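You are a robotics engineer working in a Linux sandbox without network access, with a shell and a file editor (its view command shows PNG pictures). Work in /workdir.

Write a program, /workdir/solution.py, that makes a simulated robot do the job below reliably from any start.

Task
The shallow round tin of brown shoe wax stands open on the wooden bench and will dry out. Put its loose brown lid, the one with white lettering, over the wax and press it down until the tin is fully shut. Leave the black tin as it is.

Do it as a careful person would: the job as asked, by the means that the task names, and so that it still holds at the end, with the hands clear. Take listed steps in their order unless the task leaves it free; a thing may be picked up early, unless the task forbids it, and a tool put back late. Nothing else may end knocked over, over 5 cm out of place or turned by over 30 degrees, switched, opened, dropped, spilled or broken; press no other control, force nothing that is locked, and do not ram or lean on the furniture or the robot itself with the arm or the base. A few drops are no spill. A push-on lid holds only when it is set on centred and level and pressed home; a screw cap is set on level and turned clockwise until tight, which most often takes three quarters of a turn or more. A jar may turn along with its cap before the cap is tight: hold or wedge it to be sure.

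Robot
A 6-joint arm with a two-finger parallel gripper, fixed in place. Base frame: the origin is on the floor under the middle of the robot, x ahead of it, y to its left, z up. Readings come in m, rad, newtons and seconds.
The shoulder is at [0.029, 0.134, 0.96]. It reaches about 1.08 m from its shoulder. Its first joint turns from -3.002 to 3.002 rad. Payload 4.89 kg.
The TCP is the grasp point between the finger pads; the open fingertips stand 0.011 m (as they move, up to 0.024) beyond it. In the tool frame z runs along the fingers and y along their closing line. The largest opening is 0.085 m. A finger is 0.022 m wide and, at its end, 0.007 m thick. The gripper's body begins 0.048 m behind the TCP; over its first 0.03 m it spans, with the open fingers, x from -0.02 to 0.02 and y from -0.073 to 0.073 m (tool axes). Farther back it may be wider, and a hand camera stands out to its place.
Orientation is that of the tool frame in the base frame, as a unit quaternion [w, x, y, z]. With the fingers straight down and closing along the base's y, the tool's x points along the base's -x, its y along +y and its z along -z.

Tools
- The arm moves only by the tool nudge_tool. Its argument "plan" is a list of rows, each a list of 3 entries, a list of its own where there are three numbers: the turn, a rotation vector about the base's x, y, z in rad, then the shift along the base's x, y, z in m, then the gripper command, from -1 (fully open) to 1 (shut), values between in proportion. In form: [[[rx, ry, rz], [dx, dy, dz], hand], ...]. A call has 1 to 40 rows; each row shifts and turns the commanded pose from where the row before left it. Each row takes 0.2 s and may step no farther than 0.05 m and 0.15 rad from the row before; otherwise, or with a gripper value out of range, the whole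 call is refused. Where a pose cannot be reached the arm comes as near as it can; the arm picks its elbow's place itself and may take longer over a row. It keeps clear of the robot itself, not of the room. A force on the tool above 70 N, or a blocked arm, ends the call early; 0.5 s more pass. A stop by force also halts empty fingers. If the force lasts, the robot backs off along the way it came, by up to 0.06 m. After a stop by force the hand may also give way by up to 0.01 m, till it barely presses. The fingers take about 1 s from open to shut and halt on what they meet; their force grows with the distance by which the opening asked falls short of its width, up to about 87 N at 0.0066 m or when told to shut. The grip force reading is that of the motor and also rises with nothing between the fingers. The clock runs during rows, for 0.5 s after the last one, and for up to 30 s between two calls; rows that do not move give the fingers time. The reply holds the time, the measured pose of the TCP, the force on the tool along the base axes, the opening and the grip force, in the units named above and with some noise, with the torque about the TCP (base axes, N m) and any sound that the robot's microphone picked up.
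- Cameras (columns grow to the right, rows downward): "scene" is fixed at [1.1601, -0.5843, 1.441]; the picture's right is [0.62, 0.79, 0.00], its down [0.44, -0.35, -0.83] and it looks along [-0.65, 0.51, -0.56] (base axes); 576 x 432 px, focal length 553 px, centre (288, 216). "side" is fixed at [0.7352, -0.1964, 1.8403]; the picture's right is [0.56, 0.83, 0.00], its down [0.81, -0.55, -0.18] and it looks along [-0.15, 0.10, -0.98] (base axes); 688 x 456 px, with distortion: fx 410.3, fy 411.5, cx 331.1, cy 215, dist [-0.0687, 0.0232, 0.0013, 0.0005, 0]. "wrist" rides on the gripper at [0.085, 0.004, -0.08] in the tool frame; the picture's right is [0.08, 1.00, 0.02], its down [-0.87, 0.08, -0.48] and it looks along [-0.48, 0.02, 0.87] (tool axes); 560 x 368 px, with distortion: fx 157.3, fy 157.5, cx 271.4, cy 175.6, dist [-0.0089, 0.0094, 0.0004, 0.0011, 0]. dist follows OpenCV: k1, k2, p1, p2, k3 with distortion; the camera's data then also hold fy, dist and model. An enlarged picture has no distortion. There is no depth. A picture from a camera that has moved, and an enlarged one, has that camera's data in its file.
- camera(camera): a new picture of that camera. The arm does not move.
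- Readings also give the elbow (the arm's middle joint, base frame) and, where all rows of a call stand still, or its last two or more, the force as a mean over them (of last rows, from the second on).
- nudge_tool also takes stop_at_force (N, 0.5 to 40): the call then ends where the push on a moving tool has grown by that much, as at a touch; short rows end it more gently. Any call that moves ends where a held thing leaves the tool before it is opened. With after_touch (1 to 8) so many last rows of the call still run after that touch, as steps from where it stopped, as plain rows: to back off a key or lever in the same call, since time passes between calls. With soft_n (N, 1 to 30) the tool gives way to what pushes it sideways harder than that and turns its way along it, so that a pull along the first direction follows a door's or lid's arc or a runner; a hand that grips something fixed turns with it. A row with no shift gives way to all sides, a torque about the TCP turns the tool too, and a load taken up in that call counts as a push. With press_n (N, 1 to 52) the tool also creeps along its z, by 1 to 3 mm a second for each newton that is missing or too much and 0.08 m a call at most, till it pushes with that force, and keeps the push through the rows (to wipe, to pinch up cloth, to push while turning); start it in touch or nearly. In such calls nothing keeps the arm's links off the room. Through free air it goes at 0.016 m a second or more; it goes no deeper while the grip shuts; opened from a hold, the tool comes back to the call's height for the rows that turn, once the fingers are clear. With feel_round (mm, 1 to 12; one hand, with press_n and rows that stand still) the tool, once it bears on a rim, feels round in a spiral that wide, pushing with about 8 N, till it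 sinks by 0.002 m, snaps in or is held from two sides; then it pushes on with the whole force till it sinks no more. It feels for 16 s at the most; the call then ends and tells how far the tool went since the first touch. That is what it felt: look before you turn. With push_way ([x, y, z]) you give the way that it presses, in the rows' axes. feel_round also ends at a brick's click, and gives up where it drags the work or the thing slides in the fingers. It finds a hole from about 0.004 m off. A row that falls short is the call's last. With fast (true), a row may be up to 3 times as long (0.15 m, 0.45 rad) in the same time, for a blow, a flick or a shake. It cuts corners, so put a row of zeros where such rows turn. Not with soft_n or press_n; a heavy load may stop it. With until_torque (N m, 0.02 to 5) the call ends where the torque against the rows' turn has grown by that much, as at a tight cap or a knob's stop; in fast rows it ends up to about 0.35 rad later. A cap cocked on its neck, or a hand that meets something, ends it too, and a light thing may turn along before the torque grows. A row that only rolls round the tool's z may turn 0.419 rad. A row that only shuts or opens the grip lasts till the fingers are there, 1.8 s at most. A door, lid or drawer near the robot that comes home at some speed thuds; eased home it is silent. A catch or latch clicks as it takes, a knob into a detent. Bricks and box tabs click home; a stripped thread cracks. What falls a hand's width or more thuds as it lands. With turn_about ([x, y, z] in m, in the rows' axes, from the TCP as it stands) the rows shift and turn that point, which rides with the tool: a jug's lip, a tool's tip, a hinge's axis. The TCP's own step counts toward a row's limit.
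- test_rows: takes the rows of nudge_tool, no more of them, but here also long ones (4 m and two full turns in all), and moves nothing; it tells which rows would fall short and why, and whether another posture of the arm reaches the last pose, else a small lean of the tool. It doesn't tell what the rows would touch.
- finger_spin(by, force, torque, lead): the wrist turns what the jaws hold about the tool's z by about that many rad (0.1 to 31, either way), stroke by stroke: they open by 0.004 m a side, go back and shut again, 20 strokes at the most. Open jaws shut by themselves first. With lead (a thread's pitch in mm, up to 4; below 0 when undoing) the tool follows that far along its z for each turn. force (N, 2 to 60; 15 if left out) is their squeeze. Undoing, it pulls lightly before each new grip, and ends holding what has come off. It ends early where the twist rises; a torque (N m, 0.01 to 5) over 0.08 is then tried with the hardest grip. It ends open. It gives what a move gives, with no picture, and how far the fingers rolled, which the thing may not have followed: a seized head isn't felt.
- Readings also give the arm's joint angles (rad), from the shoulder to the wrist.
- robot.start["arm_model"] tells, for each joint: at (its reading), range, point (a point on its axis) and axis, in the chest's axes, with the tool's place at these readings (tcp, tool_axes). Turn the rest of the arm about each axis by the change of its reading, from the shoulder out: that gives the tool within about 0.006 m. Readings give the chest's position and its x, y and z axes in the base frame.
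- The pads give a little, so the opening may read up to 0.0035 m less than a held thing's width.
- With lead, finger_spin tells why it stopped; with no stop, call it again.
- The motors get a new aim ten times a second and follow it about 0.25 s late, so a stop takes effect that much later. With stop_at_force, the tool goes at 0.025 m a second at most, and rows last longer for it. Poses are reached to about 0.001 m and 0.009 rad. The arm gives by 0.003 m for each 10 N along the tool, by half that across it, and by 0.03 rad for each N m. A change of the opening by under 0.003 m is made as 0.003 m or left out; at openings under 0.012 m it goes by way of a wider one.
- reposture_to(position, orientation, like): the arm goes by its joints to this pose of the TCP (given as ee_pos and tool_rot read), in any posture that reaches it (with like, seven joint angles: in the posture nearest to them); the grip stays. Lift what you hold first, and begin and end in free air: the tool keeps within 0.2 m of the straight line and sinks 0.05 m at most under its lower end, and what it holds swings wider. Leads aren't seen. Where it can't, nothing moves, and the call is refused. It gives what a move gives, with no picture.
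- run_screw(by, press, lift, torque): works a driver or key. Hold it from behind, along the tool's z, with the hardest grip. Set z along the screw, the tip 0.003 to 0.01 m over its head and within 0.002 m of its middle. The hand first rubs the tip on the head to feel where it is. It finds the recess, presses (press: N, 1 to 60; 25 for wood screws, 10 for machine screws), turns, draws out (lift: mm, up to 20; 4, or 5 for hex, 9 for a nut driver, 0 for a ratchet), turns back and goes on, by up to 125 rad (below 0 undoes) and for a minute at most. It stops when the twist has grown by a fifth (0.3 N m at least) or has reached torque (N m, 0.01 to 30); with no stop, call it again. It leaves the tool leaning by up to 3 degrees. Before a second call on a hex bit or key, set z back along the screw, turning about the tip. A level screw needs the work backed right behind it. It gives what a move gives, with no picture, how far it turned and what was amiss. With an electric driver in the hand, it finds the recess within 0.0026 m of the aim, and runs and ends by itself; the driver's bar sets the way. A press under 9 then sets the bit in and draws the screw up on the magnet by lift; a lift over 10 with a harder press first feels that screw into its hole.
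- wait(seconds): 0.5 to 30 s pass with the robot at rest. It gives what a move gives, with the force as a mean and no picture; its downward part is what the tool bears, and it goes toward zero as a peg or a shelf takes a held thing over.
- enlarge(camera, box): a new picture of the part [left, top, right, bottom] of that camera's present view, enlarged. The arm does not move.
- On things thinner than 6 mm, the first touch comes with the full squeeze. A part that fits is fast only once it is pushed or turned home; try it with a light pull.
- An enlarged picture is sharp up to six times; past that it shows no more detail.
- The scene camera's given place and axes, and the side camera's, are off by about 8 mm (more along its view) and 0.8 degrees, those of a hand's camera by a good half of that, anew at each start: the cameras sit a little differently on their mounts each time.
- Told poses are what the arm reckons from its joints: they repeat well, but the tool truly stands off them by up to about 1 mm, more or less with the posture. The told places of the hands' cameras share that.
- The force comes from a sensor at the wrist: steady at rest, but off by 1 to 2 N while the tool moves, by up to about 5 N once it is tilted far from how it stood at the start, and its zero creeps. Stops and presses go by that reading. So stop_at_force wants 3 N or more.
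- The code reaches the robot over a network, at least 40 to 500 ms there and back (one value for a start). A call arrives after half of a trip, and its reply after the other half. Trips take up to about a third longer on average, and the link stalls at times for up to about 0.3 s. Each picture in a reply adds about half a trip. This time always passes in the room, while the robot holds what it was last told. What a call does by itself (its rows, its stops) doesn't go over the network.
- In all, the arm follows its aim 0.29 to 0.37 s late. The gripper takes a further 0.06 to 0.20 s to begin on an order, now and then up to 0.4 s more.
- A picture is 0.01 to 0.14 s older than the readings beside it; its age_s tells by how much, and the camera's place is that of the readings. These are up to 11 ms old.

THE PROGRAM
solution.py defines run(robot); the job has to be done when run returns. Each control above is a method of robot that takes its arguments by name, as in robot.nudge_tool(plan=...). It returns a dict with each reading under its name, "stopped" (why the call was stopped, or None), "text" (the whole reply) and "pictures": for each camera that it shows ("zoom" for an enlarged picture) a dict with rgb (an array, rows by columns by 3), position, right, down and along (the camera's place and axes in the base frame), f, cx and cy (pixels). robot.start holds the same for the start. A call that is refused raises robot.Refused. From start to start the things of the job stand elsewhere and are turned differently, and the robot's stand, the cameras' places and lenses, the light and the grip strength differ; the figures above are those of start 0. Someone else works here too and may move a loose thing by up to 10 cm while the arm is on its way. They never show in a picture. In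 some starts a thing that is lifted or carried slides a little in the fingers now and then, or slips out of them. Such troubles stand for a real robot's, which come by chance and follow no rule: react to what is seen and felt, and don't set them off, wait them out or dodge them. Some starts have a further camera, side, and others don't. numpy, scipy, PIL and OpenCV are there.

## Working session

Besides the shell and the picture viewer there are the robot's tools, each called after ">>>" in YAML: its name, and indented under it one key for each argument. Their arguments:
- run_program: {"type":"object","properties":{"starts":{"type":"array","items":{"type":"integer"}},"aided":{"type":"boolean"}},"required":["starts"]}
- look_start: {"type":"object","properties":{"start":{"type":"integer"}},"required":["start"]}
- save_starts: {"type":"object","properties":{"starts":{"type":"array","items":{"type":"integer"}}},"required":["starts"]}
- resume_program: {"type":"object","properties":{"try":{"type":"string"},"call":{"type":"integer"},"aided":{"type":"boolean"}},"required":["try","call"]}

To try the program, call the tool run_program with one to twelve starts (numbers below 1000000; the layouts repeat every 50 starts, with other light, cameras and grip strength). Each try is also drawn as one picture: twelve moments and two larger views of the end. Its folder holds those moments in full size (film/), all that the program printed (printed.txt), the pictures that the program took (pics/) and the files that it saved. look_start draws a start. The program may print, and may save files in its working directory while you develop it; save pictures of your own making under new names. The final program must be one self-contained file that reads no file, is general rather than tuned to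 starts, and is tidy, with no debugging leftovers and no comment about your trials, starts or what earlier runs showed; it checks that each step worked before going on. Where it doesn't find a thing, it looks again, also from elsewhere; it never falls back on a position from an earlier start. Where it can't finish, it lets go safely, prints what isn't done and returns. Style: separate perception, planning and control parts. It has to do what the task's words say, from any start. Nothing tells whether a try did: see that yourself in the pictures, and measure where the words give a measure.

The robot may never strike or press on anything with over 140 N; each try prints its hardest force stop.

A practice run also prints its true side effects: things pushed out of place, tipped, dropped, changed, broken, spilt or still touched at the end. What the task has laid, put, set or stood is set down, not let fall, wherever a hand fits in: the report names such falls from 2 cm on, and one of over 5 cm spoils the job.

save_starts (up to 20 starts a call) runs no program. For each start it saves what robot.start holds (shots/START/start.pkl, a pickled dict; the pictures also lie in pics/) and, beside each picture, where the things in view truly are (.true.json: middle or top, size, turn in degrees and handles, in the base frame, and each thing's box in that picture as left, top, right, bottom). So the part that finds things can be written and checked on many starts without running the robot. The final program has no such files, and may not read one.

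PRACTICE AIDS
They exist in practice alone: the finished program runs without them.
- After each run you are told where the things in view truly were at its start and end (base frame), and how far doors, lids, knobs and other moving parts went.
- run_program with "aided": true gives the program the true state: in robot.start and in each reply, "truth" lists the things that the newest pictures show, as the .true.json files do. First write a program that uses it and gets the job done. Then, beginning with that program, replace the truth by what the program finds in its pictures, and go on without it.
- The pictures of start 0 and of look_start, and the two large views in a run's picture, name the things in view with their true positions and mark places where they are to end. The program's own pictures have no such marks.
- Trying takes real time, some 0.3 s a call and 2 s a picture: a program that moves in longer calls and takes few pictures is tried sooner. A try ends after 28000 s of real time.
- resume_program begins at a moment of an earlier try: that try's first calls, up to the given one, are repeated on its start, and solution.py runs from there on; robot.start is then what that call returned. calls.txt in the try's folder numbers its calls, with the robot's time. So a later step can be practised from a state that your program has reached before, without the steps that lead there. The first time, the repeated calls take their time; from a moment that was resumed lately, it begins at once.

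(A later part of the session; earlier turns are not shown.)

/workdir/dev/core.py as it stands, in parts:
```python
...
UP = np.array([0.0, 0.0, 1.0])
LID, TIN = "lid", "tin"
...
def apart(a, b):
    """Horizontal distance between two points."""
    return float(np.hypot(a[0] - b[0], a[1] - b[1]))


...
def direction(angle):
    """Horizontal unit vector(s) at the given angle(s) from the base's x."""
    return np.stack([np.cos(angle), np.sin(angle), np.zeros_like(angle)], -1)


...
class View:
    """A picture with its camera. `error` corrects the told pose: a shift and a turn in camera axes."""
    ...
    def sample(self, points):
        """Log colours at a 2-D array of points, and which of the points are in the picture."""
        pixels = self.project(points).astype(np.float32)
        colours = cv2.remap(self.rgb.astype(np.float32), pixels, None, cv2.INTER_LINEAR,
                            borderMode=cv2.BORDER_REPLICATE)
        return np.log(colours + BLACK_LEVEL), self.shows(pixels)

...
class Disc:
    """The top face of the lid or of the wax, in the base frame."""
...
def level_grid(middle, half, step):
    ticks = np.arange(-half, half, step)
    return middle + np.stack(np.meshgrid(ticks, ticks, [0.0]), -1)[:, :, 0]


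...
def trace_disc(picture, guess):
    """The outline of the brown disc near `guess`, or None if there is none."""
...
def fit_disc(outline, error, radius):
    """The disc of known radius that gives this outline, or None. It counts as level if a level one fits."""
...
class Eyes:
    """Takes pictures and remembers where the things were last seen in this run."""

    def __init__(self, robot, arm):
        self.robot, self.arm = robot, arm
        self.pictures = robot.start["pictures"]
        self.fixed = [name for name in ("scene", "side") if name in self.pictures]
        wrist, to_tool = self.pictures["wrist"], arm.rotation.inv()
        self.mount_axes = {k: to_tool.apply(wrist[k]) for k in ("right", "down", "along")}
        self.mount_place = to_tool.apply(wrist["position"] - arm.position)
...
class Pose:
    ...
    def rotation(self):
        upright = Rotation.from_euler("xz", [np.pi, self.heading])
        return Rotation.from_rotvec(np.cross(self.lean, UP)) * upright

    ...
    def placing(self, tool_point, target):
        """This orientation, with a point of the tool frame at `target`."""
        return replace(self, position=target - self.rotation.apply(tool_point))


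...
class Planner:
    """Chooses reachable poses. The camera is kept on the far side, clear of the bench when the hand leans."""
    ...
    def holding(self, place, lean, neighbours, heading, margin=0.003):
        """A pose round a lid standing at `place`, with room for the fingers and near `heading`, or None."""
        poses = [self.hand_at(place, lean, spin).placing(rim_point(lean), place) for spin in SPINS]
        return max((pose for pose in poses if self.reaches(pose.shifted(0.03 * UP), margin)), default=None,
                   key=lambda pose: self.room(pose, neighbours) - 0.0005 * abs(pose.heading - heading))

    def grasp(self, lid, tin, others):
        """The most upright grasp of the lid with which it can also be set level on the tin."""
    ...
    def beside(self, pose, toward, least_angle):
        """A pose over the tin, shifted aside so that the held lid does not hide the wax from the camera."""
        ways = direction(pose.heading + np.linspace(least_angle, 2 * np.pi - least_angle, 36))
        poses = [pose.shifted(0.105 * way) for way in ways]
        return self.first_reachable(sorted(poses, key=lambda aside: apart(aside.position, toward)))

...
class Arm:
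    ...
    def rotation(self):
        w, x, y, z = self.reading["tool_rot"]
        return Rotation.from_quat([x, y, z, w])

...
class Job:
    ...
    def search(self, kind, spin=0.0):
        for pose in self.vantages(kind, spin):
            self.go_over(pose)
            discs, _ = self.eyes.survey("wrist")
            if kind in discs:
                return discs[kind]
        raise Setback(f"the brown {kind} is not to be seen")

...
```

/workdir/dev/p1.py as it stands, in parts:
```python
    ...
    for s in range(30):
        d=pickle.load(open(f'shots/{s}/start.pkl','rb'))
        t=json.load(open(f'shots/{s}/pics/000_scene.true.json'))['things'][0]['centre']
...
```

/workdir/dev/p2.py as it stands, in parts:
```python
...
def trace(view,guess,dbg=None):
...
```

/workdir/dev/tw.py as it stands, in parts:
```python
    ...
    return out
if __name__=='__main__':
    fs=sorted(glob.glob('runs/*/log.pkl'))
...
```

```bash
cd /workdir && grep -n "" runs/034_start36/trace.txt | sed -n 1,140p | cut -c1-220
```

```text
1: see 2 calibrate/search/vantages scene (880.0 -308.0 900.0) -> None
2: see 3 calibrate/search/vantages scene (790.0 -638.0 900.0) -> ('lid', '(799.4 -637.8 889.9)', 0.0, 'tool', '(-398.7 -217.1 243.5)')
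3: see 4 calibrate/search/vantages scene (782.0 -502.0 900.0) -> ('tin', '(784.9 -501.9 896.3)', 0.0, 'tool', '(-384.2 -81.2 236.8)')
4:  m 5.3 calibrate/search (766.8 -622.8 1024.4) F [-1.4, -0.4, -0.5] o 0.0852 0.1 el 0.422   
5: see 7 calibrate/search wrist (788.8 -622.8 900.0) -> ('lid', '(791.7 -623.9 893.6)', 0.0, 'tool', '(26.1 5.3 130.4)')
6: see 8 calibrate/search wrist (776.8 -486.8 900.0) -> ('tin', '(775.0 -488.1 902.5)', 0.0, 'tool', '(123.6 94.5 94.0)')
7:  m 7.7 calibrate (769.4 -614.1 1002.7) F [-0.6, -0.6, -0.9] o 0.0852 0.0 el 0.419   
8:  m 12.1 calibrate (734.1 -608.2 984.0) F [0.1, -0.4, -0.3] o 0.0852 0.1 el 0.445   
9:  m 16.4 calibrate (711.7 -659.2 1014.3) F [-1.0, 0.0, -1.2] o 0.0852 0.1 el 0.344   
10:  m 18.6 calibrate (782.3 -550.0 958.1) F [-0.3, -0.3, -0.3] o 0.0852 0.1 el 0.428   
11:  m 21.0 calibrate (745.7 -598.4 948.9) F [-1.1, -0.1, -1.5] o 0.0852 0.1 el 1.115   
12:* CAL (-0.2 4.1 6.5 -6.8 -6.1 -2.0) r 34.94 misfit 0.13
13:  m 23.2 look/locate (766.2 -613.4 965.8) F [-0.7, -1.0, -0.7] o 0.0852 0.0 el 0.463   
14: see 20 look/locate wrist (797.4 -630.3 892.8) -> ('lid', '(797.5 -630.5 892.3)', 0.0, 'tool', '(15.0 -0.2 80.3)')
15: see 22 look wrist (802.2 -629.4 900.8) -> ('lid', '(797.4 -630.5 892.2)', 0.0, 'tool', '(14.9 -0.2 80.4)')
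16: see 23 look wrist (686.2 -541.4 900.8) -> None
17:  m 26.5 look/locate (761.5 -481.6 983.0) F [0.0, -0.4, -0.6] o 0.0852 0.2 el 0.548   
18: see 25 look/locate wrist (775.0 -488.1 902.5) -> ('tin', '(780.7 -495.1 899.6)', 0.0, 'tool', '(23.1 4.8 83.3)')
19:  m 28.7 look/locate (766.4 -614.0 965.7) F [-0.7, -0.2, -1.0] o 0.0852 0.0 el 0.442   
20: see 27 look/locate wrist (797.4 -630.5 892.2) -> ('lid', '(797.4 -630.8 892.8)', 0.0, 'tool', '(15.3 0.3 79.5)')
21:* LOOK (16.7 -135.7 -6.8) tilt 0.00 tin (780.7 -495.1 899.6)
22:* GRASP lean 20.0 spin -0.00
23:  m 30.6 pick_up (799.0 -631.1 932.8) F [-0.9, -0.2, -1.4] o 0.0852 0.0 el 0.358   
24: see 29 pick_up wrist (797.4 -630.8 892.8) -> ('lid', '(797.0 -630.5 892.5)', 0.0, 'tool', '(-15.6 0.4 37.2)')
25:  m 32.3 pick_up (797.8 -631.4 913.1) F [-0.8, -0.2, -0.9] o 0.0852 0.0 el 0.415   
26:  m 34.6 pick_up/grasp_by_touch (798.8 -631.1 898.0) F [-1.4, -0.7, -0.4] o 0.0852 0.1 el 0.44  stopped in row 8: the force on the tool changed by as much a 
27:  m 35.8 pick_up/grasp_by_touch (798.8 -630.8 902.1) F [-0.9, 0.2, -1.8] o 0.0852 0.0 el 0.435   
28:  m 38.1 pick_up (798.4 -631.1 903.3) F [-1.9, -0.6, 3.1] o 0.0768 74.0 el 0.447   
29:  m 39.7 pick_up (798.2 -630.7 929.5) F [-0.9, 0.5, -1.8] o 0.0768 73.6 el 0.38   
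30: see 35 pick_up/held_lid wrist (796.7 -630.1 918.7) -> ('lid', '(796.5 -630.4 918.7)', 0.0, 'tool', '(-5.2 0.5 9.6)')
31:  m 41.5 carry_to_tin (758.2 -598.4 929.2) F [-0.1, -0.2, -1.3] o 0.0768 72.9 el 0.784   
32: see 37 carry_to_tin wrist (780.7 -495.1 900.8) -> ('tin', '(780.7 -494.4 900.0)', 0.0, 'tool', '(-29.1 -104.3 21.1)')
33: see 38 carry_to_tin/held_lid wrist (756.5 -598.2 918.4) -> ('lid', '(756.5 -597.6 918.8)', 0.0, 'tool', '(-5.3 0.0 9.2)')
34:* TEST stale 0.075
35:  m 43.7 set_on (765.0 -568.8 933.8) F [-1.0, -0.5, -1.4] o 0.0768 73.4 el 0.876   
36: see 40 set_on/held_lid wrist (763.3 -568.1 923.4) -> ('lid', '(763.1 -568.4 923.1)', 0.0, 'tool', '(-5.4 0.4 9.4)')
37:  m 45.5 set_on (765.6 -568.5 923.7) F [-0.9, -0.1, -0.8] o 0.0768 73.2 el 0.885   
38:  m 46.4 set_on (765.6 -568.6 922.6) F [-1.2, 0.5, -1.6] o 0.0768 73.8 el 0.887   
39:  m 47.4 set_on (765.9 -568.6 921.6) F [-1.0, 0.4, -1.3] o 0.0768 73.3 el 0.888   
40:  m 48.3 set_on (765.7 -568.5 920.4) F [-1.0, 0.8, -1.4] o 0.0768 73.4 el 0.888   
41:  m 49.3 set_on (765.7 -568.7 919.4) F [-1.0, -0.1, -1.4] o 0.0768 73.8 el 0.89   
42:  m 50.2 set_on (765.7 -568.7 919.2) F [-0.1, -0.1, 0.5] o 0.0768 73.2 el 0.89   
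43:  m 51.2 set_on (765.6 -568.7 919.1) F [-0.2, -0.2, 2.8] o 0.0768 73.3 el 0.89   
44:  m 52.3 set_on (765.5 -568.6 919.2) F [-0.6, 0.0, -0.4] o 0.0768 73.2 el 0.89   
45: see 49 set_on/held_lid wrist (763.6 -568.2 908.5) -> ('lid', '(763.8 -568.1 908.7)', 0.0, 'tool', '(-5.2 0.2 9.3)')
46:  m 54.3 set_on/release (765.5 -568.6 919.3) F [-0.4, 0.4, -1.1] o 0.0852 0.0 el 0.892   
47:  m 55.4 locate (765.8 -568.7 950.9) F [-0.5, 0.2, -1.6] o 0.0852 0.0 el 0.846   
48:  m 57.2 locate (744.3 -557.4 987.1) F [-0.7, 0.1, -1.3] o 0.0852 0.1 el 0.461   
49: see 53 locate wrist (763.8 -568.1 908.7) -> ('lid', '(763.7 -568.0 900.0)', 0.208, 'tool', '(14.4 0.8 88.7)')
50:!! SETBACK  the lid does not lie centred and level on the tin
51:  m 58.8 let_go/release (744.2 -557.5 986.9) F [-0.6, 0.0, -1.1] o 0.0852 0.0 el 0.461   
52:  m 59.9 let_go (744.2 -557.5 987.0) F [-0.8, 0.2, -0.9] o 0.0852 0.1 el 0.461   
53:  m 61.1 look/locate (744.3 -558.4 978.6) F [-0.6, -0.1, -0.8] o 0.0852 0.0 el 0.482   
54: see 57 look/locate wrist (763.7 -568.0 900.0) -> ('lid', '(763.5 -567.8 900.2)', 0.208, 'tool', '(14.4 -0.5 80.0)')
55:  m 63.0 look/locate (790.7 -474.7 979.6) F [-1.1, -0.7, -0.6] o 0.0852 0.1 el 0.48   
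56: see 59 look/locate wrist (763.5 -567.8 900.2) -> ('lid', '(763.0 -568.8 899.7)', 0.209, 'tool', '(15.4 95.9 81.0)')
57: see 61 look wrist (870.7 -294.7 900.8) -> None
58: see 62 look wrist (764.7 -566.7 900.8) -> ('lid', '(763.0 -568.8 899.7)', 0.209, 'tool', '(15.3 95.9 81.0)')
59: see 63 look wrist (782.7 -494.7 900.8) -> ('tin', '(780.4 -495.3 899.5)', 0.0, 'tool', '(-3.1 22.7 80.2)')
60:* LOOK (-17.4 -73.5 0.3) tilt 0.21 tin (780.4 -495.3 899.5)
61:  m 67.4 push_flat (790.6 -474.8 979.7) F [-0.9, -0.6, -0.4] o 0.0 60.7 el 0.48   
62:  m 68.8 push_flat (787.0 -510.8 969.1) F [-0.7, 0.0, -1.3] o 0.0 61.1 el 0.66   
63:  m 72.5 push_flat (787.3 -510.7 929.5) F [-1.0, -0.2, 0.2] o 0.0 60.3 el 0.738   
64:  m 76.7 push_flat (767.6 -571.9 929.6) F [-1.0, -0.3, -0.6] o 0.0 60.7 el 0.574   
65:  m 77.8 push_flat (768.3 -570.5 954.0) F [-0.5, 0.1, -0.9] o 0.0 61.1 el 0.525   
66:  m 80.2 push_flat (768.4 -570.5 954.1) F [-0.7, 0.0, -0.8] o 0.0852 0.0 el 0.525   
67:  m 81.3 look/locate (743.7 -558.8 978.2) F [-0.9, -0.3, -1.1] o 0.0852 0.0 el 0.501   
68: see 71 look/locate wrist (763.0 -568.8 899.7) -> ('lid', '(763.3 -569.9 892.7)', 0.0, 'tool', '(14.5 0.8 87.2)')
69: see 73 look wrist (765.7 -570.8 900.8) -> ('lid', '(763.3 -569.9 892.6)', 0.0, 'tool', '(14.5 0.9 87.3)')
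70: see 74 look wrist (783.7 -494.8 900.8) -> ('tin', '(781.0 -494.7 899.8)', 0.0, 'tool', '(-3.7 -74.1 78.4)')
71: see 75 look wrist (677.7 -496.8 900.8) -> None
72:* LOOK (-17.7 -75.2 -7.1) tilt 0.00 tin (781.0 -494.7 899.8)
73:* GRASP lean 5.0 spin 5.46
74:  m 92.1 pick_up (759.2 -566.7 942.1) F [-0.1, 0.5, -1.1] o 0.0852 0.1 el 0.387   
75:  m 95.3 pick_up (763.6 -568.9 932.8) F [-0.4, 0.0, -0.3] o 0.0852 0.1 el 0.349   
76: see 78 pick_up wrist (763.3 -569.9 892.7) -> ('lid', '(763.1 -569.9 892.7)', 0.0, 'tool', '(-2.6 0.8 40.0)')
77:  m 97.1 pick_up (762.4 -569.3 910.2) F [-0.1, 0.0, -0.1] o 0.0852 0.1 el 0.424   
78:  m 99.2 pick_up/grasp_by_touch (763.9 -568.8 895.6) F [0.1, 0.2, 0.0] o 0.0852 0.4 el 0.454  stopped in row 8: the force on the tool changed by as much a 
79:  m 100.4 pick_up/grasp_by_touch (762.6 -569.0 899.6) F [-0.3, 0.3, -0.5] o 0.0852 0.0 el 0.449   
80:  m 102.3 pick_up (762.5 -568.9 900.1) F [-1.2, 0.6, 2.3] o 0.0764 74.1 el 0.449   
81:  m 103.9 pick_up (762.8 -568.7 928.1) F [-0.6, -0.1, -0.9] o 0.0764 37.3 el 0.365   
82: see 84 pick_up/held_lid wrist (763.3 -569.7 920.7) -> ('lid', '(762.8 -569.5 920.6)', 0.0, 'tool', '(0.1 0.2 7.5)')
83:  m 106.0 carry_to_tin (679.2 -518.5 927.9) F [0.1, 0.2, -0.1] o 0.0764 73.9 el 1.033   
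84: see 86 carry_to_tin wrist (781.0 -494.7 900.8) -> ('tin', '(781.2 -494.7 900.0)', 0.0, 'tool', '(-18.9 -103.4 26.5)')
85: see 87 carry_to_tin/held_lid wrist (679.1 -519.3 920.4) -> ('lid', '(678.9 -519.2 920.2)', 0.0, 'tool', '(-0.0 0.4 7.7)')
86:* TEST stale 0.06
87:  m 108.3 set_on (729.6 -524.7 931.0) F [-0.5, -0.1, -0.5] o 0.0764 74.7 el 0.792   
88: see 89 set_on/held_lid wrist (729.3 -525.4 923.3) -> ('lid', '(729.5 -525.6 923.1)', 0.0, 'tool', '(0.2 0.2 7.9)')
89:  m 110.0 set_on (728.4 -525.1 921.0) F [-0.5, -0.2, -0.3] o 0.0764 74.0 el 0.801   
90:  m 111.0 set_on (728.4 -525.2 919.6) F [-0.3, -0.1, -0.6] o 0.0764 74.6 el 0.803   
91:  m 112.0 set_on (728.2 -524.9 918.6) F [-0.7, 0.3, -0.7] o 0.0764 74.2 el 0.805   
92:  m 112.9 set_on (728.4 -525.1 917.7) F [-0.5, 0.1, -0.4] o 0.0764 74.3 el 0.806   
93:  m 113.8 set_on (728.3 -525.1 916.7) F [-0.8, 0.1, -0.6] o 0.0764 74.2 el 0.808   
94:  m 114.8 set_on (728.3 -525.2 916.4) F [-0.5, 0.5, 0.9] o 0.0764 74.2 el 0.812   
95:  m 115.8 set_on (728.3 -525.2 916.3) F [-0.8, 0.3, 2.4] o 0.0764 74.1 el 0.813   
96:  m 116.7 set_on (728.4 -525.2 916.3) F [-1.1, 0.4, 3.6] o 0.0764 74.5 el 0.815   
97:  m 117.9 set_on (728.5 -525.2 916.4) F [-0.6, 0.2, 1.0] o 0.0764 74.5 el 0.81   
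98: see 99 set_on/held_lid wrist (728.4 -526.0 908.5) -> ('lid', '(728.5 -525.9 908.8)', 0.0, 'tool', '(0.0 0.1 7.6)')
99:  m 119.8 set_on/release (728.7 -525.2 915.3) F [-0.7, 0.4, -0.3] o 0.0852 0.0 el 0.81   HEARD thud
100:  m 121.0 locate (728.6 -524.9 951.3) F [-1.0, 0.1, 0.1] o 0.0852 0.1 el 0.759   
101:  m 129.8 locate (716.5 -521.2 983.3) F [-0.8, 0.3, -0.8] o 0.0852 0.2 el 0.674   
102:  m 132.5 locate (714.0 -520.6 990.1) F [0.0, 0.8, -0.9] o 0.0852 0.0 el 0.646   
103: see 104 locate wrist (728.5 -525.9 908.8) -> ('tin', '(781.1 -495.2 900.1)', 0.0, 'tool', '(49.0 -53.2 89.6)')
104:  m 134.3 locate/search (718.5 -520.7 1031.4) F [-0.2, 0.1, -1.0] o 0.0852 0.1 el 0.487   
105: see 107 locate/search wrist (872.5 -296.7 900.8) -> None
106: see 108 locate/search wrist (782.5 -494.7 900.8) -> ('tin', '(781.2 -495.3 899.6)', 0.0, 'tool', '(44.1 -50.8 132.0)')
107: see 110 locate/search/vantages scene (880.0 -308.0 900.8) -> None
108: see 111 locate/search/vantages scene (782.0 -502.0 900.8) -> ('tin', '(784.2 -502.1 896.9)', 0.0, 'tool', '(49.9 -46.1 134.7)')
109: see 113 locate/search/vantages side (876.0 -298.0 900.8) -> None
110:  m 141.0 locate/search (865.6 -305.7 1029.6) F [-0.3, 0.0, -0.6] o 0.0852 0.1 el 0.384   
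111: see 116 locate/search wrist (867.6 -305.7 900.8) -> None
112: see 117 locate/search wrist (781.6 -495.7 900.8) -> ('tin', '(780.4 -496.3 899.5)', 0.0, 'tool', '(-59.5 201.3 128.2)')
113:  m 145.4 locate/search (457.4 -336.1 1150.2) F [-1.0, -0.1, -1.6] o 0.0852 0.0 el 2.124   
114: see 120 locate/search wrist (783.4 -496.1 900.8) -> ('tin', '(781.0 -495.7 901.0)', 0.0, 'tool', '(94.0 -14.0 428.1)')
115: see 121 locate/search wrist (849.4 -308.1 900.8) -> None
116: see 123 locate/search/vantages scene (880.0 -308.0 900.8) -> None
117: see 124 locate/search/vantages scene (782.0 -502.0 900.8) -> ('tin', '(783.7 -502.2 897.4)', 0.0, 'tool', '(95.5 -9.5 434.4)')
118: see 126 locate/search/vantages side (876.0 -298.0 900.8) -> None
119: see 127 locate/search/vantages side (790.0 -490.0 900.8) -> ('tin', '(787.5 -489.1 893.1)', 0.0, 'tool', '(90.5 -22.9 435.6)')
120:  m 153.4 locate/search (864.9 -304.9 1031.4) F [-0.3, -0.2, -0.9] o 0.0852 0.1 el 0.407   
121: see 130 locate/search wrist (866.9 -304.9 900.8) -> None
122: see 131 locate/search wrist (780.9 -494.9 900.8) -> ('tin', '(780.2 -496.2 899.6)', 0.0, 'tool', '(-59.4 201.8 130.0)')
123:  m 157.7 locate/search (577.5 -52.3 1150.9) F [-0.8, -0.8, -2.9] o 0.0852 0.0 el 2.119   
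124: see 134 locate/search wrist (877.5 -312.3 900.8) -> None
125: see 136 locate/search/vantages scene (880.0 -308.0 900.8) -> None
126: see 137 locate/search/vantages scene (782.0 -502.0 900.8) -> ('tin', '(783.6 -502.3 897.4)', 0.0, 'tool', '(-52.6 469.2 293.8)')
127: see 139 locate/search/vantages side (876.0 -298.0 900.8) -> None
128: see 140 locate/search/vantages side (790.0 -490.0 900.8) -> ('tin', '(787.5 -489.1 893.1)', 0.0, 'tool', '(-51.7 456.5 300.5)')
129:  m 165.2 locate/search (863.9 -305.4 1029.5) F [0.4, 0.5, -0.6] o 0.0852 0.0 el 0.41   
130: see 143 locate/search wrist (867.9 -305.4 900.8) -> None
131: see 144 locate/search wrist (781.9 -495.4 900.8) -> ('tin', '(780.3 -496.2 899.6)', 0.0, 'tool', '(-59.0 201.9 126.5)')
132:  m 170.8 locate/search (517.2 249.5 1150.4) F [-0.2, -1.1, -2.0] o 0.0852 0.1 el 2.121   
133:!! SETBACK locate/search the brown lid is not to be seen
134:  m 172.3 let_go/release (517.5 249.2 1150.3) F [0.0, -1.2, -2.0] o 0.0852 0.1 el 2.121   
135:  m 173.4 let_go (517.5 249.2 1150.3) F [-0.2, -1.3, -2.2] o 0.0852 0.1 el 2.121   
136:  m 178.6 look/locate (714.9 -519.1 989.3) F [-0.3, 0.1, -0.4] o 0.0852 0.1 el 0.658   
137: see 150 look/locate wrist (728.5 -525.9 908.8) -> ('tin', '(781.2 -495.1 900.0)', 0.0, 'tool', '(48.6 -50.4 89.7)')
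138:  m 180.4 look/locate/search (719.4 -521.5 1030.0) F [0.0, 0.7, -1.0] o 0.0852 0.0 el 0.476   
139: see 153 look/locate/search wrist (873.4 -295.5 900.8) -> None
140: see 154 look/locate/search wrist (781.4 -493.5 900.8) -> ('tin', '(781.2 -495.1 899.6)', 0.0, 'tool', '(43.6 -51.6 130.2)')
```

View /workdir/runs/034_start36/film.png

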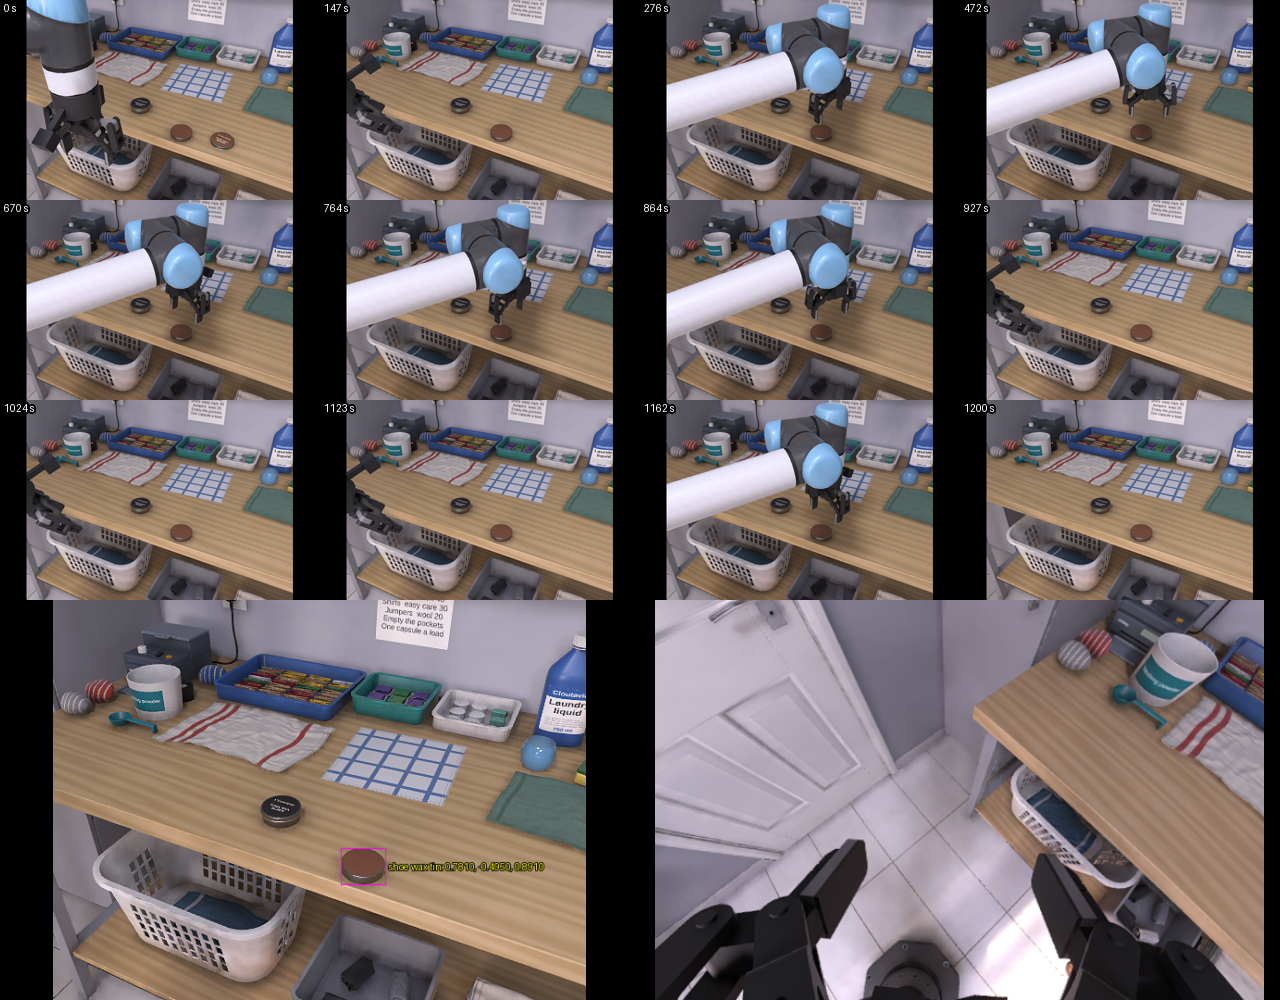

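```bash
cd /workdir && ls shots | tr '\n' ' '; echo; ls shots/36 shots/36/pics; cat shots/36/pics/000_scene.true.json | head -c 3000; echo; cat dev/wrap.py; ls dev
```

```text
0 1 10 11 12 13 14 15 16 17 18 19 2 20 21 22 23 24 25 26 27 28 29 3 4 5 6 7 8 9 



# ======== development wrapper ========
import pickle as _pk, sys as _sys, traceback as _tb
_run = run
_out = []
def _p(*a): _out.append(' '.join(str(x) for x in a))
def _mm(v): return '(' + ' '.join('%.1f' % (1000 * x) for x in v) + ')'
def _who():
    f = _sys._getframe(2); n = []
    while f:
        if isinstance(f.f_locals.get('self'), Job): n.append(f.f_code.co_name)
        f = f.f_back
    return '/'.join(x for x in n[::-1] if x not in ('run', 'advance', 'go_over') and x[0] != '_')
class _Rob:
    def __init__(s, r): s.r = r; s.start = r.start; s.Refused = r.Refused; s.log = [('start', {}, r.start)]
    def __getattr__(s, n):
        def call(**k):
            try: r = getattr(s.r, n)(**k)
            except s.Refused as e: _p('!! REFUSED', n, e); raise
            s.log.append((n, k, r))
            if 'ee_pos' in r:
                _p('  m', r['time_s'], _who(), _mm(r['ee_pos']), 'F', r['ft_force'], 'o', r['opening'], r['grip_force'], 'el', r['joint angles'][3], k.get('press_n', ''), (r['stopped'] or '')[:60], 'HEARD ' + str(r['heard']) if 'heard' in r else '')
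            elif 'heard' in r['text']: _p('HEARD in', n, r['text'])
            return r
        return call
_ex = Eyes.examine
def _examine(self, place, camera='wrist'):
    d = _ex(self, place, camera)
    _p(' see', len(self.robot.log) - 1, _who(), camera, _mm(place), '->', d and (d.kind, _mm(d.centre), round(d.tilt, 3), 'tool', _mm(self.arm.rotation.inv().apply(d.centre - self.arm.position))))
    return d
Eyes.examine = _examine
_td = trace_disc; _traces = []
def trace_disc(picture, guess):
    o = _td(picture, guess); _traces.append((picture, guess, o and o.kind, _who())); return o
_fc = fit_camera_error
def fit_camera_error(o):
    r = _fc(o); _p('* CAL', _mm(r[0]), 'r %.2f misfit %.2f' % (r[1] * 1000, r[2])); return r
_gr = Planner.grasp
def _grasp(self, lid, *a):
    g = _gr(self, lid, *a); _p('* GRASP lean %.1f spin %.2f' % (np.degrees(np.linalg.norm(g.lean)), g.heading - course(self.base, lid.centre) - 0.2)); return g
Planner.grasp = _grasp
_si = Setback.__init__
def _sinit(self, *a): _si(self, *a); _p('!! SETBACK', _who(), str(a[0])[:90])
Setback.__init__ = _sinit
def _hook(rob): pass
def run(robot):
    rob = _Rob(robot); _hook(rob)
    try: _run(rob)
    except Exception: _p('!! CRASH', _tb.format_exc()); print('CRASH'); raise
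    finally:
        open('trace.txt', 'w').write('\n'.join(_out) + '\n'); _pk.dump((rob.log, _traces), open('log.pkl', 'wb'))
core.py
ed.py
exp1.py
final_v1.py
final_v2.py
final_v3.py
final_v4.py
geo.py
lay.py
m_scene_0.png
m_scene_12.png
m_scene_24.png
m_side_0.png
m_side_12.png
m_side_24.png
m_wrist_0.png
m_wrist_12.png
m_wrist_24.png
mont.py
p1.py
p2.py
pz.py
pz2.py
res.py
res2.py
show.py
side.pkl
side.py
sum.sh
t.png
tile.py
trk.py
tstat.py
tw.pkl
tw.py
tw2.py
wrap.py
x_check.py
x_check2.py
x_check3.py
x_fall.py
x_grip.py
x_late.py
x_lean.py
x_noside.py
x_probe.py
x_tol.py
z43.png
z49.png
zs.pyls: cannot access 'shots/36': No such file or directory
ls: cannot access 'shots/36/pics': No such file or directory
cat: shots/36/pics/000_scene.true.json: No such file or directory
```

>>> save_starts:
  starts: [30,31,32,33,34,35,36,37,38,39,40,41,42,43,44,45,46,47,48,49]

```text
shots/30: start.pkl, pics/000_scene.true.json, pics/000_wrist.true.json, pics/000_side.true.json
shots/31: start.pkl, pics/000_scene.true.json, pics/000_wrist.true.json, pics/000_side.true.json
shots/32: start.pkl, pics/000_scene.true.json, pics/000_wrist.true.json, pics/000_side.true.json
shots/33: start.pkl, pics/000_scene.true.json, pics/000_wrist.true.json, pics/000_side.true.json
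shots/34: start.pkl, pics/000_scene.true.json, pics/000_wrist.true.json, pics/000_side.true.json
shots/35: start.pkl, pics/000_scene.true.json, pics/000_wrist.true.json, pics/000_side.true.json
shots/36: start.pkl, pics/000_scene.true.json, pics/000_wrist.true.json, pics/000_side.true.json
shots/37: start.pkl, pics/000_scene.true.json, pics/000_wrist.true.json, pics/000_side.true.json
shots/38: start.pkl, pics/000_scene.true.json, pics/000_wrist.true.json, pics/000_side.true.json
shots/39: start.pkl, pics/000_scene.true.json, pics/000_wrist.true.json, pics/000_side.true.json
shots/40: start.pkl, pics/000_scene.true.json, pics/000_wrist.true.json, pics/000_side.true.json
shots/41: start.pkl, pics/000_scene.true.json, pics/000_wrist.true.json, pics/000_side.true.json
shots/42: start.pkl, pics/000_scene.true.json, pics/000_wrist.true.json, pics/000_side.true.json
shots/43: start.pkl, pics/000_scene.true.json, pics/000_wrist.true.json, pics/000_side.true.json
shots/44: start.pkl, pics/000_scene.true.json, pics/000_wrist.true.json, pics/000_side.true.json
shots/45: start.pkl, pics/000_scene.true.json, pics/000_wrist.true.json, pics/000_side.true.json
shots/46: start.pkl, pics/000_scene.true.json, pics/000_wrist.true.json, pics/000_side.true.json
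shots/47: start.pkl, pics/000_scene.true.json, pics/000_wrist.true.json, pics/000_side.true.json
shots/48: start.pkl, pics/000_scene.true.json, pics/000_wrist.true.json, pics/000_side.true.json
shots/49: start.pkl, pics/000_scene.true.json, pics/000_wrist.true.json, pics/000_side.true.json
```

```bash
cd /workdir && ls shots/3 shots/3/pics; cat shots/3/pics/000_scene.true.json | head -c 3000; echo; cat dev/lay.py
```

```text
shots/3:
pics
start.pkl

shots/3/pics:
000_scene.json
000_scene.png
000_scene.true.json
000_side.json
000_side.png
000_side.true.json
000_wrist.json
000_wrist.png
000_wrist.true.json
{"time_s": 0.0, "things": [{"name": "shoe wax tin", "centre": [0.822, -0.039, 0.879], "size": [0.074, 0.074, 0.016], "yaw": 153.0, "tilt": 0, "foot_top_z": [0.871, 0.887], "box": [439, 296, 494, 336]}]}
import json,glob,numpy as np
for s in range(30):
    th={}
    for f in glob.glob(f'shots/{s}/pics/*.true.json'):
        for t in json.load(open(f))['things']:
            c=t.get('centre') or t.get('top'); th[(t['name'],tuple(c))]=t
    lids=[np.array(k[1]) for k in th if k[0]=='wax tin lid']; tins=[np.array(k[1]) for k in th if k[0]=='shoe wax tin']
    lid=min(lids,key=lambda p:p[2]); tin=max(tins,key=lambda p:min(np.hypot(*(p-l)[:2]) for l in lids))
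    out=[]
    for k,t in th.items():
        c=np.array(k[1])
        if np.allclose(c,lid) or np.allclose(c,tin) or k[0]=='shoe wax tin': continue
        a=np.radians(t.get('yaw',0)); R=np.array([[np.cos(a),np.sin(a)],[-np.sin(a),np.cos(a)]])
        d=min(np.linalg.norm(np.maximum(abs(R@((lid+(tin-lid)*u)-c)[:2])-np.array(t['size'][:2])/2,0)) for u in np.linspace(0,1,30))
        if d<0.16: out.append((k[0],round(d,3),round(t['foot_top_z'][1]-tin[2]+.008,3)))
    print(s,'%.2f'%np.hypot(*(lid-tin)[:2]),'r %.2f %.2f'%(np.hypot(*lid[:2]),np.hypot(*tin[:2])),[(a,float(b),float(c)) for a,b,c in out])
```

```bash
cd /workdir && cat > dev/edge.py <<'EOF'
import json,glob,pickle,sys,numpy as np,cv2
sys.path.insert(0,'dev')
from core import *
def layout(s):
    th={}
    for f in glob.glob(f'shots/{s}/pics/*.true.json'):
        for t in json.load(open(f))['things']:
            c=t.get('centre') or t.get('top'); th[(t['name'],tuple(c))]=t
    lids=[np.array(k[1]) for k in th if k[0]=='wax tin lid']; tins=[np.array(k[1]) for k in th if k[0]=='shoe wax tin']
    lid=min(lids,key=lambda p:p[2]); tin=max(tins,key=lambda p:min(np.hypot(*(p-l)[:2]) for l in lids))
    black=[t for t in tins if apart(t,tin)>0.01] or [l for l in lids if apart(l,lid)>0.01]
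    return lid,tin,black,th
def plan(s):
    st=pickle.load(open(f'shots/{s}/start.pkl','rb')); lid,tin,black,th=layout(s)
    P=Planner(st); L=Disc(LID,lid+0.004*UP,UP); T=Disc(TIN,tin+0.008*UP,UP)
    g=P.grasp(L,T,black); ih=g.rotation.inv().apply(L.centre-g.position); lean=np.linalg.norm(g.lean)
    pose=P.holding(T.centre,lean,black,g.heading); over=pose.placing(ih,np.r_[tin[:2],L.centre[2]+0.03])
    b=P.beside(over,L.centre,1.4)
    return st,lid,tin,black,b,lean
if __name__=='__main__':
    tiles=[]
    for s in range(50):
        st,lid,tin,black,b,lean=plan(s)
        mid=np.r_[tin[:2],tin[2]-0.008]; step=0.0025; half=0.25
        grid=level_grid(mid,half,step); im=np.zeros(grid.shape,np.float32)
        for c in ('wrist','side','scene'):
            if c in st['pictures']:
                tone,seen=View(st['pictures'][c]).sample(grid); im[seen]=np.exp(tone[seen])-15
        im=np.ascontiguousarray(im.clip(0,255).astype(np.uint8)[...,::-1])
        px=lambda p:tuple(int(v) for v in (p[:2]-mid[:2]+half)/step)
        cv2.circle(im,px(b.position),15,(0,0,255),1); cv2.line(im,px(lid),px(b.position),(0,255,0),1)
        cv2.line(im,px(b.position),px(b.position+0.06*direction(b.heading)),(255,0,0),1)
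        cv2.putText(im,'%d %.0f'%(s,np.degrees(lean)),(2,14),0,0.5,(0,255,255),1); tiles.append(im)
    for k in (0,1):
        t=tiles[25*k:25*k+25]; cv2.imwrite(f'dev/edge{k}.png',np.vstack([np.hstack(t[i:i+5]) for i in range(0,25,5)]))
EOF
python3 dev/edge.py
```

```text
Traceback (most recent call last):
  File "/workdir/dev/edge.py", line 23, in <module>
    st,lid,tin,black,b,lean=plan(s)
                            ~~~~^^^
  File "/workdir/dev/edge.py", line 14, in plan
    st=pickle.load(open(f'shots/{s}/start.pkl','rb')); lid,tin,black,th=layout(s)
                                                                        ~~~~~~^^^
  File "/workdir/dev/edge.py", line 10, in layout
    lid=min(lids,key=lambda p:p[2]); tin=max(tins,key=lambda p:min(np.hypot(*(p-l)[:2]) for l in lids))
ValueError: min() iterable argument is empty
```

```bash
cd /workdir && python3 - <<'EOF'
import json,glob
for s in range(30,50):
    th={}
    for f in glob.glob(f'shots/{s}/pics/*.true.json'):
        for t in json.load(open(f))['things']:
            if 'tin' in t['name'].split(): th[(t['name'],tuple(t['centre']))]=t
    print(s,list(th))
EOF
```

```text
30 [('shoe wax tin', (0.854, -0.006, 0.888))]
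31 [('shoe wax tin', (0.941, -0.114, 0.884))]
32 [('shoe wax tin', (0.786, -0.144, 0.894))]
33 [('shoe wax tin', (1.037, -0.32, 0.885))]
34 [('shoe wax tin', (0.919, -0.147, 0.882))]
35 [('shoe wax tin', (0.82, -0.291, 0.882))]
36 [('shoe wax tin', (0.781, -0.495, 0.891))]
37 [('shoe wax tin', (0.915, -0.272, 0.889)), ('wax tin lid', (0.867, -0.121, 0.901)), ('shoe wax tin', (0.867, -0.121, 0.889))]
38 [('shoe wax tin', (0.923, -0.016, 0.897)), ('wax tin lid', (0.895, 0.105, 0.909)), ('shoe wax tin', (0.895, 0.105, 0.897))]
39 [('shoe wax tin', (0.882, -0.242, 0.885)), ('wax tin lid', (0.811, -0.387, 0.881)), ('wax tin lid', (0.879, -0.03, 0.897)), ('shoe wax tin', (0.879, -0.03, 0.885))]
40 [('shoe wax tin', (0.898, -0.157, 0.888)), ('wax tin lid', (0.807, -0.372, 0.884))]
41 [('shoe wax tin', (0.867, -0.299, 0.883))]
42 [('shoe wax tin', (0.84, -0.35, 0.891))]
43 [('shoe wax tin', (0.853, -0.168, 0.879)), ('wax tin lid', (0.92, 0.0, 0.891)), ('shoe wax tin', (0.92, 0.0, 0.879))]
44 [('shoe wax tin', (0.985, -0.304, 0.887))]
45 [('shoe wax tin', (0.83, -0.298, 0.88)), ('wax tin lid', (0.896, -0.094, 0.893)), ('shoe wax tin', (0.896, -0.094, 0.88))]
46 [('shoe wax tin', (0.974, -0.029, 0.88))]
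47 [('shoe wax tin', (0.973, -0.195, 0.895))]
48 [('shoe wax tin', (0.708, -0.514, 0.88))]
49 [('shoe wax tin', (0.91, -0.494, 0.879))]
```

```bash
cd /workdir && python3 - <<'EOF'
import glob,re,collections
d=collections.defaultdict(list)
for f in glob.glob('runs/*/trace.txt'):
    s=int(re.search(r'start(\d+)',f).group(1)); d[s%50].append(f.split('/')[1])
print({s:sorted(d[s])[-1] if d[s] else None for s in range(50)})
EOF
ls runs | tr '\n' ' ' | tail -c 2500; echo; ls runs/03*_start205 runs/03*_start205/pics | head -50; head -30 runs/03*_start205/calls.txt | cut -c1-250
```

```text
{0: '033_start0', 1: '034_start1', 2: '012_start2', 3: '018_start3', 4: '028_start54', 5: '032_start205', 6: '028_start6', 7: '008_start7', 8: '007_start8', 9: '034_start9', 10: '008_start10', 11: '034_start11', 12: '008_start12', 13: '010_start13', 14: '032_start14', 15: '031_start15', 16: '010_start16', 17: '032_start17', 18: '010_start18', 19: '012_start19', 20: '010_start20', 21: '028_start21', 22: '012_start22', 23: '034_start23', 24: '028_start24', 25: '012_start25', 26: '011_start26', 27: '032_start27', 28: '031_start28', 29: '011_start29', 30: '016_start30', 31: None, 32: None, 33: '033_start33', 34: None, 35: None, 36: '034_start36', 37: None, 38: None, 39: None, 40: None, 41: None, 42: None, 43: '032_start93', 44: '032_start44', 45: None, 46: None, 47: None, 48: None, 49: '034_start49'}
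003_start19 004_start19 004_start23 005_start0 005_start15 005_start23 005_start28 006_start1 006_start12 006_start4 007_start10 007_start11 007_start12 007_start2 007_start3 007_start5 007_start6 007_start7 007_start8 007_start9 008_start10 008_start12 008_start23 008_start7 009_start0 009_start15 009_start3 009_start4 010_start1 010_start13 010_start14 010_start16 010_start17 010_start18 010_start19 010_start20 010_start21 010_start22 010_start24 010_start25 011_start122 011_start22 011_start26 011_start27 011_start29 011_start51 011_start54 011_start65 011_start69 011_start72 011_start73 011_start78 012_start1 012_start15 012_start19 012_start2 012_start22 012_start23 012_start25 012_start28 012_start3 012_start4 012_start5 013_start30 013_start31 013_start32 013_start33 013_start34 013_start35 013_start36 013_start37 013_start38 013_start39 014_start40 014_start41 014_start42 014_start43 014_start44 014_start45 014_start46 014_start47 014_start48 014_start49 015_start43 016_start0 016_start30 016_start44 017_start0 017_start28 017_start33 017_start44 018_start28 018_start3 019_start200 019_start201 019_start202 019_start203 019_start204 019_start205 019_start206 019_start207 019_start208 019_start209 019_start210 019_start211 020_start205 021_start205 022_start205 023_start205 024_start205 025_start205 026_start205 027_start205 028_start1 028_start17 028_start205 028_start21 028_start24 028_start28 028_start33 028_start44 028_start54 028_start6 029_start17 030_start17 031_start15 031_start17 031_start205 031_start23 031_start28 031_start33 031_start36 031_start43 031_start44 031_start49 032_start14 032_start17 032_start205 032_start27 032_start33 032_start36 032_start43 032_start44 032_start49 032_start86 032_start93 032_start99 033_start0 033_start33 033_start36 034_start1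 034_start11 034_start23 034_start36 034_start49 034_start9 
runs/031_start205:
calls.txt
film
film.png
log.pkl
pics
printed.txt
solution.py
trace.txt

runs/031_start205/pics:
000_scene.json
000_scene.png
000_side.json
000_side.png
000_wrist.json
000_wrist.png
001_scene.json
001_scene.png
002_zoom.json
002_zoom.png
003_zoom.json
003_zoom.png
005_wrist.json
005_wrist.png
007_zoom.json
007_zoom.png
008_zoom.json
008_zoom.png
010_zoom.json
010_zoom.png
013_zoom.json
013_zoom.png
015_zoom.json
015_zoom.png
018_zoom.json
018_zoom.png
020_zoom.json
020_zoom.png
023_zoom.json
023_zoom.png
024_wrist.json
024_wrist.png
025_zoom.json
025_zoom.png
026_zoom.json
026_zoom.png
028_zoom.json
028_zoom.png
036_zoom.json
==> runs/031_start205/calls.txt <==
1 0.2 s camera
2 1.2 s enlarge
3 1.8 s enlarge
4 5.1 s nudge_tool
5 5.4 s camera
6 6.0 s enlarge
7 6.5 s enlarge
8 8.2 s nudge_tool
9 8.5 s enlarge
10 12.7 s nudge_tool
11 13.2 s enlarge
12 17.4 s nudge_tool
13 17.7 s enlarge
14 19.9 s nudge_tool
15 20.2 s enlarge
16 22.9 s nudge_tool
17 23.2 s enlarge
18 25.8 s nudge_tool
19 26.2 s enlarge
20 26.8 s camera
21 27.3 s enlarge
22 27.9 s enlarge
23 29.8 s nudge_tool
24 30.2 s enlarge
25 32.0 s nudge_tool
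26 34.4 s nudge_tool
27 35.8 s nudge_tool
28 38.0 s nudge_tool
29 39.7 s nudge_tool
30 40.0 s enlarge

==> runs/032_start205/calls.txt <==
1 0.2 s camera
2 1.4 s enlarge
3 2.0 s enlarge
4 5.4 s nudge_tool
5 5.7 s camera
6 6.3 s enlarge
7 6.9 s enlarge
8 8.6 s nudge_tool
9 8.9 s enlarge
10 13.1 s nudge_tool
11 13.4 s enlarge
12 17.7 s nudge_tool
13 18.1 s enlarge
14 20.4 s nudge_tool
15 20.8 s enlarge
16 23.5 s nudge_tool
17 23.8 s enlarge
18 26.5 s nudge_tool
19 26.8 s enlarge
20 27.5 s camera
21 28.1 s enlarge
22 28.7 s enlarge
23 30.6 s nudge_tool
24 30.9 s enlarge
25 32.8 s nudge_tool
26 35.1 s nudge_tool
27 36.6 s nudge_tool
28 38.7 s nudge_tool
29 40.4 s nudge_tool
30 40.7 s enlarge
```

```bash
cd /workdir && cat runs/013_start31/pics/002_zoom.json; cat > dev/mklay.py <<'EOF'
import json,glob,pickle,sys,re,numpy as np,cv2
sys.path.insert(0,'dev')
from core import *
from multiprocessing import Pool
def one(s):
    d=sorted(glob.glob(f'runs/*_start{s}'))[-1]; got={}; black=[]
    for f in sorted(glob.glob(d+'/pics/*_zoom.json'))[:16]:
        p=json.load(open(f)); p={k:(np.array(v) if isinstance(v,list) else v) for k,v in p.items()}; p['rgb']=cv2.imread(f[:-4]+'png')[...,::-1]
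        v=View(p); ray=v.axes@np.r_[(v.size/2-v.middle)/v.focal,1]; g=v.origin+ray*(0.895-v.origin[2])/ray[2]
        o=trace_disc(p,g); disc=o and fit_disc(o,np.zeros(6),0.035)
        if disc:
            if disc.kind not in got: got[disc.kind]=disc.centre
        elif not black: black=[g]
    return got.get(LID),got.get(TIN),black
with Pool(4) as P: r=P.map(one,range(50))
pickle.dump(r,open('dev/layouts.pkl','wb'))
for s,x in enumerate(r): print(s,*[np.round(v,3) if v is not None else None for v in x])
EOF
python3 dev/mklay.py
```

```text
{"position": [1.1831, 0.2731, 1.4429], "right": [-0.6924, 0.7215, 0.0], "down": [0.438, 0.4204, -0.7946], "along": [-0.5733, -0.5502, -0.6071], "f": 3929.1, "cx": 860.7, "cy": -221.0, "age_s": 0.074}0 [ 0.776 -0.374  0.893] [ 0.816 -0.192  0.902] [[ 0.854 -0.049  0.895]]
1 [ 0.781 -0.603  0.877] [ 0.785 -0.386  0.901] [[ 0.845 -0.25   0.895]]
2 [ 0.794 -0.212  0.897] [ 0.901 -0.108  0.901] []
3 [ 0.804 -0.193  0.874] [ 0.813 -0.058  0.879] [[0.827 0.119 0.895]]
4 [ 0.849 -0.556  0.886] [ 0.941 -0.337  0.893] [[ 0.86  -0.219  0.895]]
5 [ 0.786 -0.455  0.874] [ 0.824 -0.272  0.879] [[ 0.826 -0.14   0.895]]
6 [ 0.834 -0.269  0.877] [ 0.925 -0.098  0.88 ] [[0.891 0.049 0.895]]
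7 [ 0.809 -0.565  0.863] [ 0.907 -0.451  0.863] [[ 0.879 -0.232  0.895]]
8 [ 0.847 -0.115  0.888] [0.833 0.098 0.899] [[0.88  0.215 0.895]]
9 [ 0.755 -0.524  0.889] [ 0.749 -0.362  0.89 ] [[ 0.776 -0.237  0.895]]
10 [ 0.858 -0.435  0.886] [ 0.863 -0.235  0.892] [[ 0.892 -0.107  0.895]]
11 [ 0.847 -0.298  0.872] [ 0.994 -0.1    0.88 ] [[0.921 0.06  0.895]]
12 [ 0.842 -0.364  0.879] [ 0.821 -0.244  0.883] [[ 0.911 -0.053  0.895]]
13 [ 0.796 -0.37   0.878] [ 0.906 -0.292  0.883] [[ 0.84  -0.05   0.895]]
14 [ 0.822 -0.351  0.902] [ 0.95  -0.363  0.907] [[ 0.896 -0.007  0.895]]
15 [ 0.935 -0.361  0.894] [ 1.011 -0.172  0.902] [[0.962 0.016 0.895]]
16 [ 0.772 -0.415  0.878] [ 0.802 -0.158  0.883] [[ 0.818 -0.059  0.895]]
17 [ 0.743 -0.427  0.868] [ 0.859 -0.283  0.873] [[ 0.839 -0.112  0.895]]
18 [ 0.849 -0.295  0.885] [ 0.929 -0.114  0.888] [[0.9   0.046 0.895]]
19 [ 0.769 -0.43   0.903] [ 0.756 -0.213  0.912] [[ 0.829 -0.083  0.895]]
20 [ 0.825 -0.247  0.891] [ 0.942 -0.274  0.895] [[0.833 0.088 0.895]]
21 [ 0.771 -0.271  0.904] [ 0.889 -0.157  0.914] [[0.826 0.062 0.895]]
22 [0.658 0.339 0.875] [0.754 0.443 0.887] [[0.447 0.619 0.895]]
23 [ 0.776 -0.567  0.888] [ 0.912 -0.548  0.874] [[ 0.836 -0.236  0.895]]
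24 [ 0.781 -0.363  0.889] [ 0.86  -0.252  0.895] [[ 0.829 -0.072  0.895]]
25 [ 0.787 -0.435  0.88 ] [ 0.957 -0.375  0.89 ] [[ 0.846 -0.07   0.895]]
26 [ 0.774 -0.276  0.886] [ 0.769 -0.025  0.892] [[0.847 0.08  0.895]]
27 [ 0.829 -0.206  0.87 ] [ 0.781 -0.045  0.876] [[0.838 0.107 0.895]]
28 [ 0.728 -0.595  0.878] [ 0.867 -0.567  0.885] [[ 0.813 -0.281  0.895]]
29 [ 0.823 -0.526  0.888] [ 0.931 -0.484  0.896] [[ 0.906 -0.212  0.895]]
30 [ 0.805 -0.12   0.868] [ 0.836 -0.013  0.875] [[0.822 0.18  0.895]]
31 [ 0.841 -0.216  0.884] [ 0.928 -0.116  0.891] [[ 0.137 -0.483  0.895]]
32 [ 0.822 -0.324  0.911] [ 0.79  -0.144  0.921] [[0.848 0.002 0.895]]
33 [ 0.889 -0.45   0.876] [ 1.033 -0.324  0.882] [[ 0.92  -0.131  0.895]]
34 [ 0.846 -0.329  0.888] [ 0.927 -0.144  0.895] [[ 0.917 -0.01   0.895]]
35 [ 0.863 -0.376  0.879] [ 0.819 -0.284  0.885] [[ 0.116 -0.527  0.895]]
36 [ 0.799 -0.638  0.89 ] [ 0.785 -0.502  0.896] [[ 0.884 -0.305  0.895]]
37 [ 0.783 -0.451  0.9  ] [ 0.911 -0.277  0.905] [[ 0.852 -0.128  0.895]]
38 [ 0.852 -0.216  0.889] [ 0.921 -0.007  0.897] [[0.891 0.119 0.895]]
39 [ 0.815 -0.393  0.876] [ 0.88  -0.239  0.895] [[ 0.877 -0.022  0.895]]
40 [ 0.819 -0.348  0.886] [ 0.912 -0.138  0.893] [[ 1.073 -0.445  0.895]]
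41 [ 0.816 -0.4    0.876] [ 0.867 -0.291  0.883] [[ 0.857 -0.063  0.895]]
42 [ 0.86  -0.463  0.898] [ 0.847 -0.348  0.907] [[ 0.892 -0.105  0.895]]
43 [ 0.888 -0.354  0.896] [ 0.852 -0.165  0.905] [[ 0.921 -0.058  0.895]]
44 [ 0.869 -0.309  0.885] [ 1.    -0.304  0.894] []
45 [ 0.859 -0.407  0.876] [ 0.823 -0.289  0.883] [[ 0.889 -0.086  0.895]]
46 [ 0.867 -0.106  0.881] [ 0.967 -0.018  0.889] [[0.874 0.246 0.895]]
47 [ 0.883 -0.293  0.898] [ 0.955 -0.201  0.901] [[0.882 0.042 0.895]]
48 [ 0.705 -0.647  0.875] [ 0.703 -0.511  0.882] [[ 0.797 -0.337  0.895]]
49 [ 0.824 -0.428  0.865] [ 0.918 -0.498  0.872] [[ 0.87  -0.123  0.895]]
```

```bash
cd /workdir && python3 - <<'EOF'
s=open('dev/edge.py').read()
a=s.index('def layout'); b=s.index('def plan')
s=s[:a]+'''LAY=pickle.load(open('dev/layouts.pkl','rb'))
def layout(s):
    lid,tin,black=LAY[s]
    T=[np.array(t['centre']) for f in glob.glob(f'shots/{s}/pics/*.true.json') for t in json.load(open(f))['things'] if t['name']=='shoe wax tin']
    t=min(T,key=lambda p:apart(p,tin)); lid=np.r_[(lid+t-tin)[:2],t[2]-0.004]
    return lid,t,black,None
'''+s[b:]
open('dev/edge.py','w').write(s)
EOF
python3 dev/edge.py
```

```text
(no output)
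```

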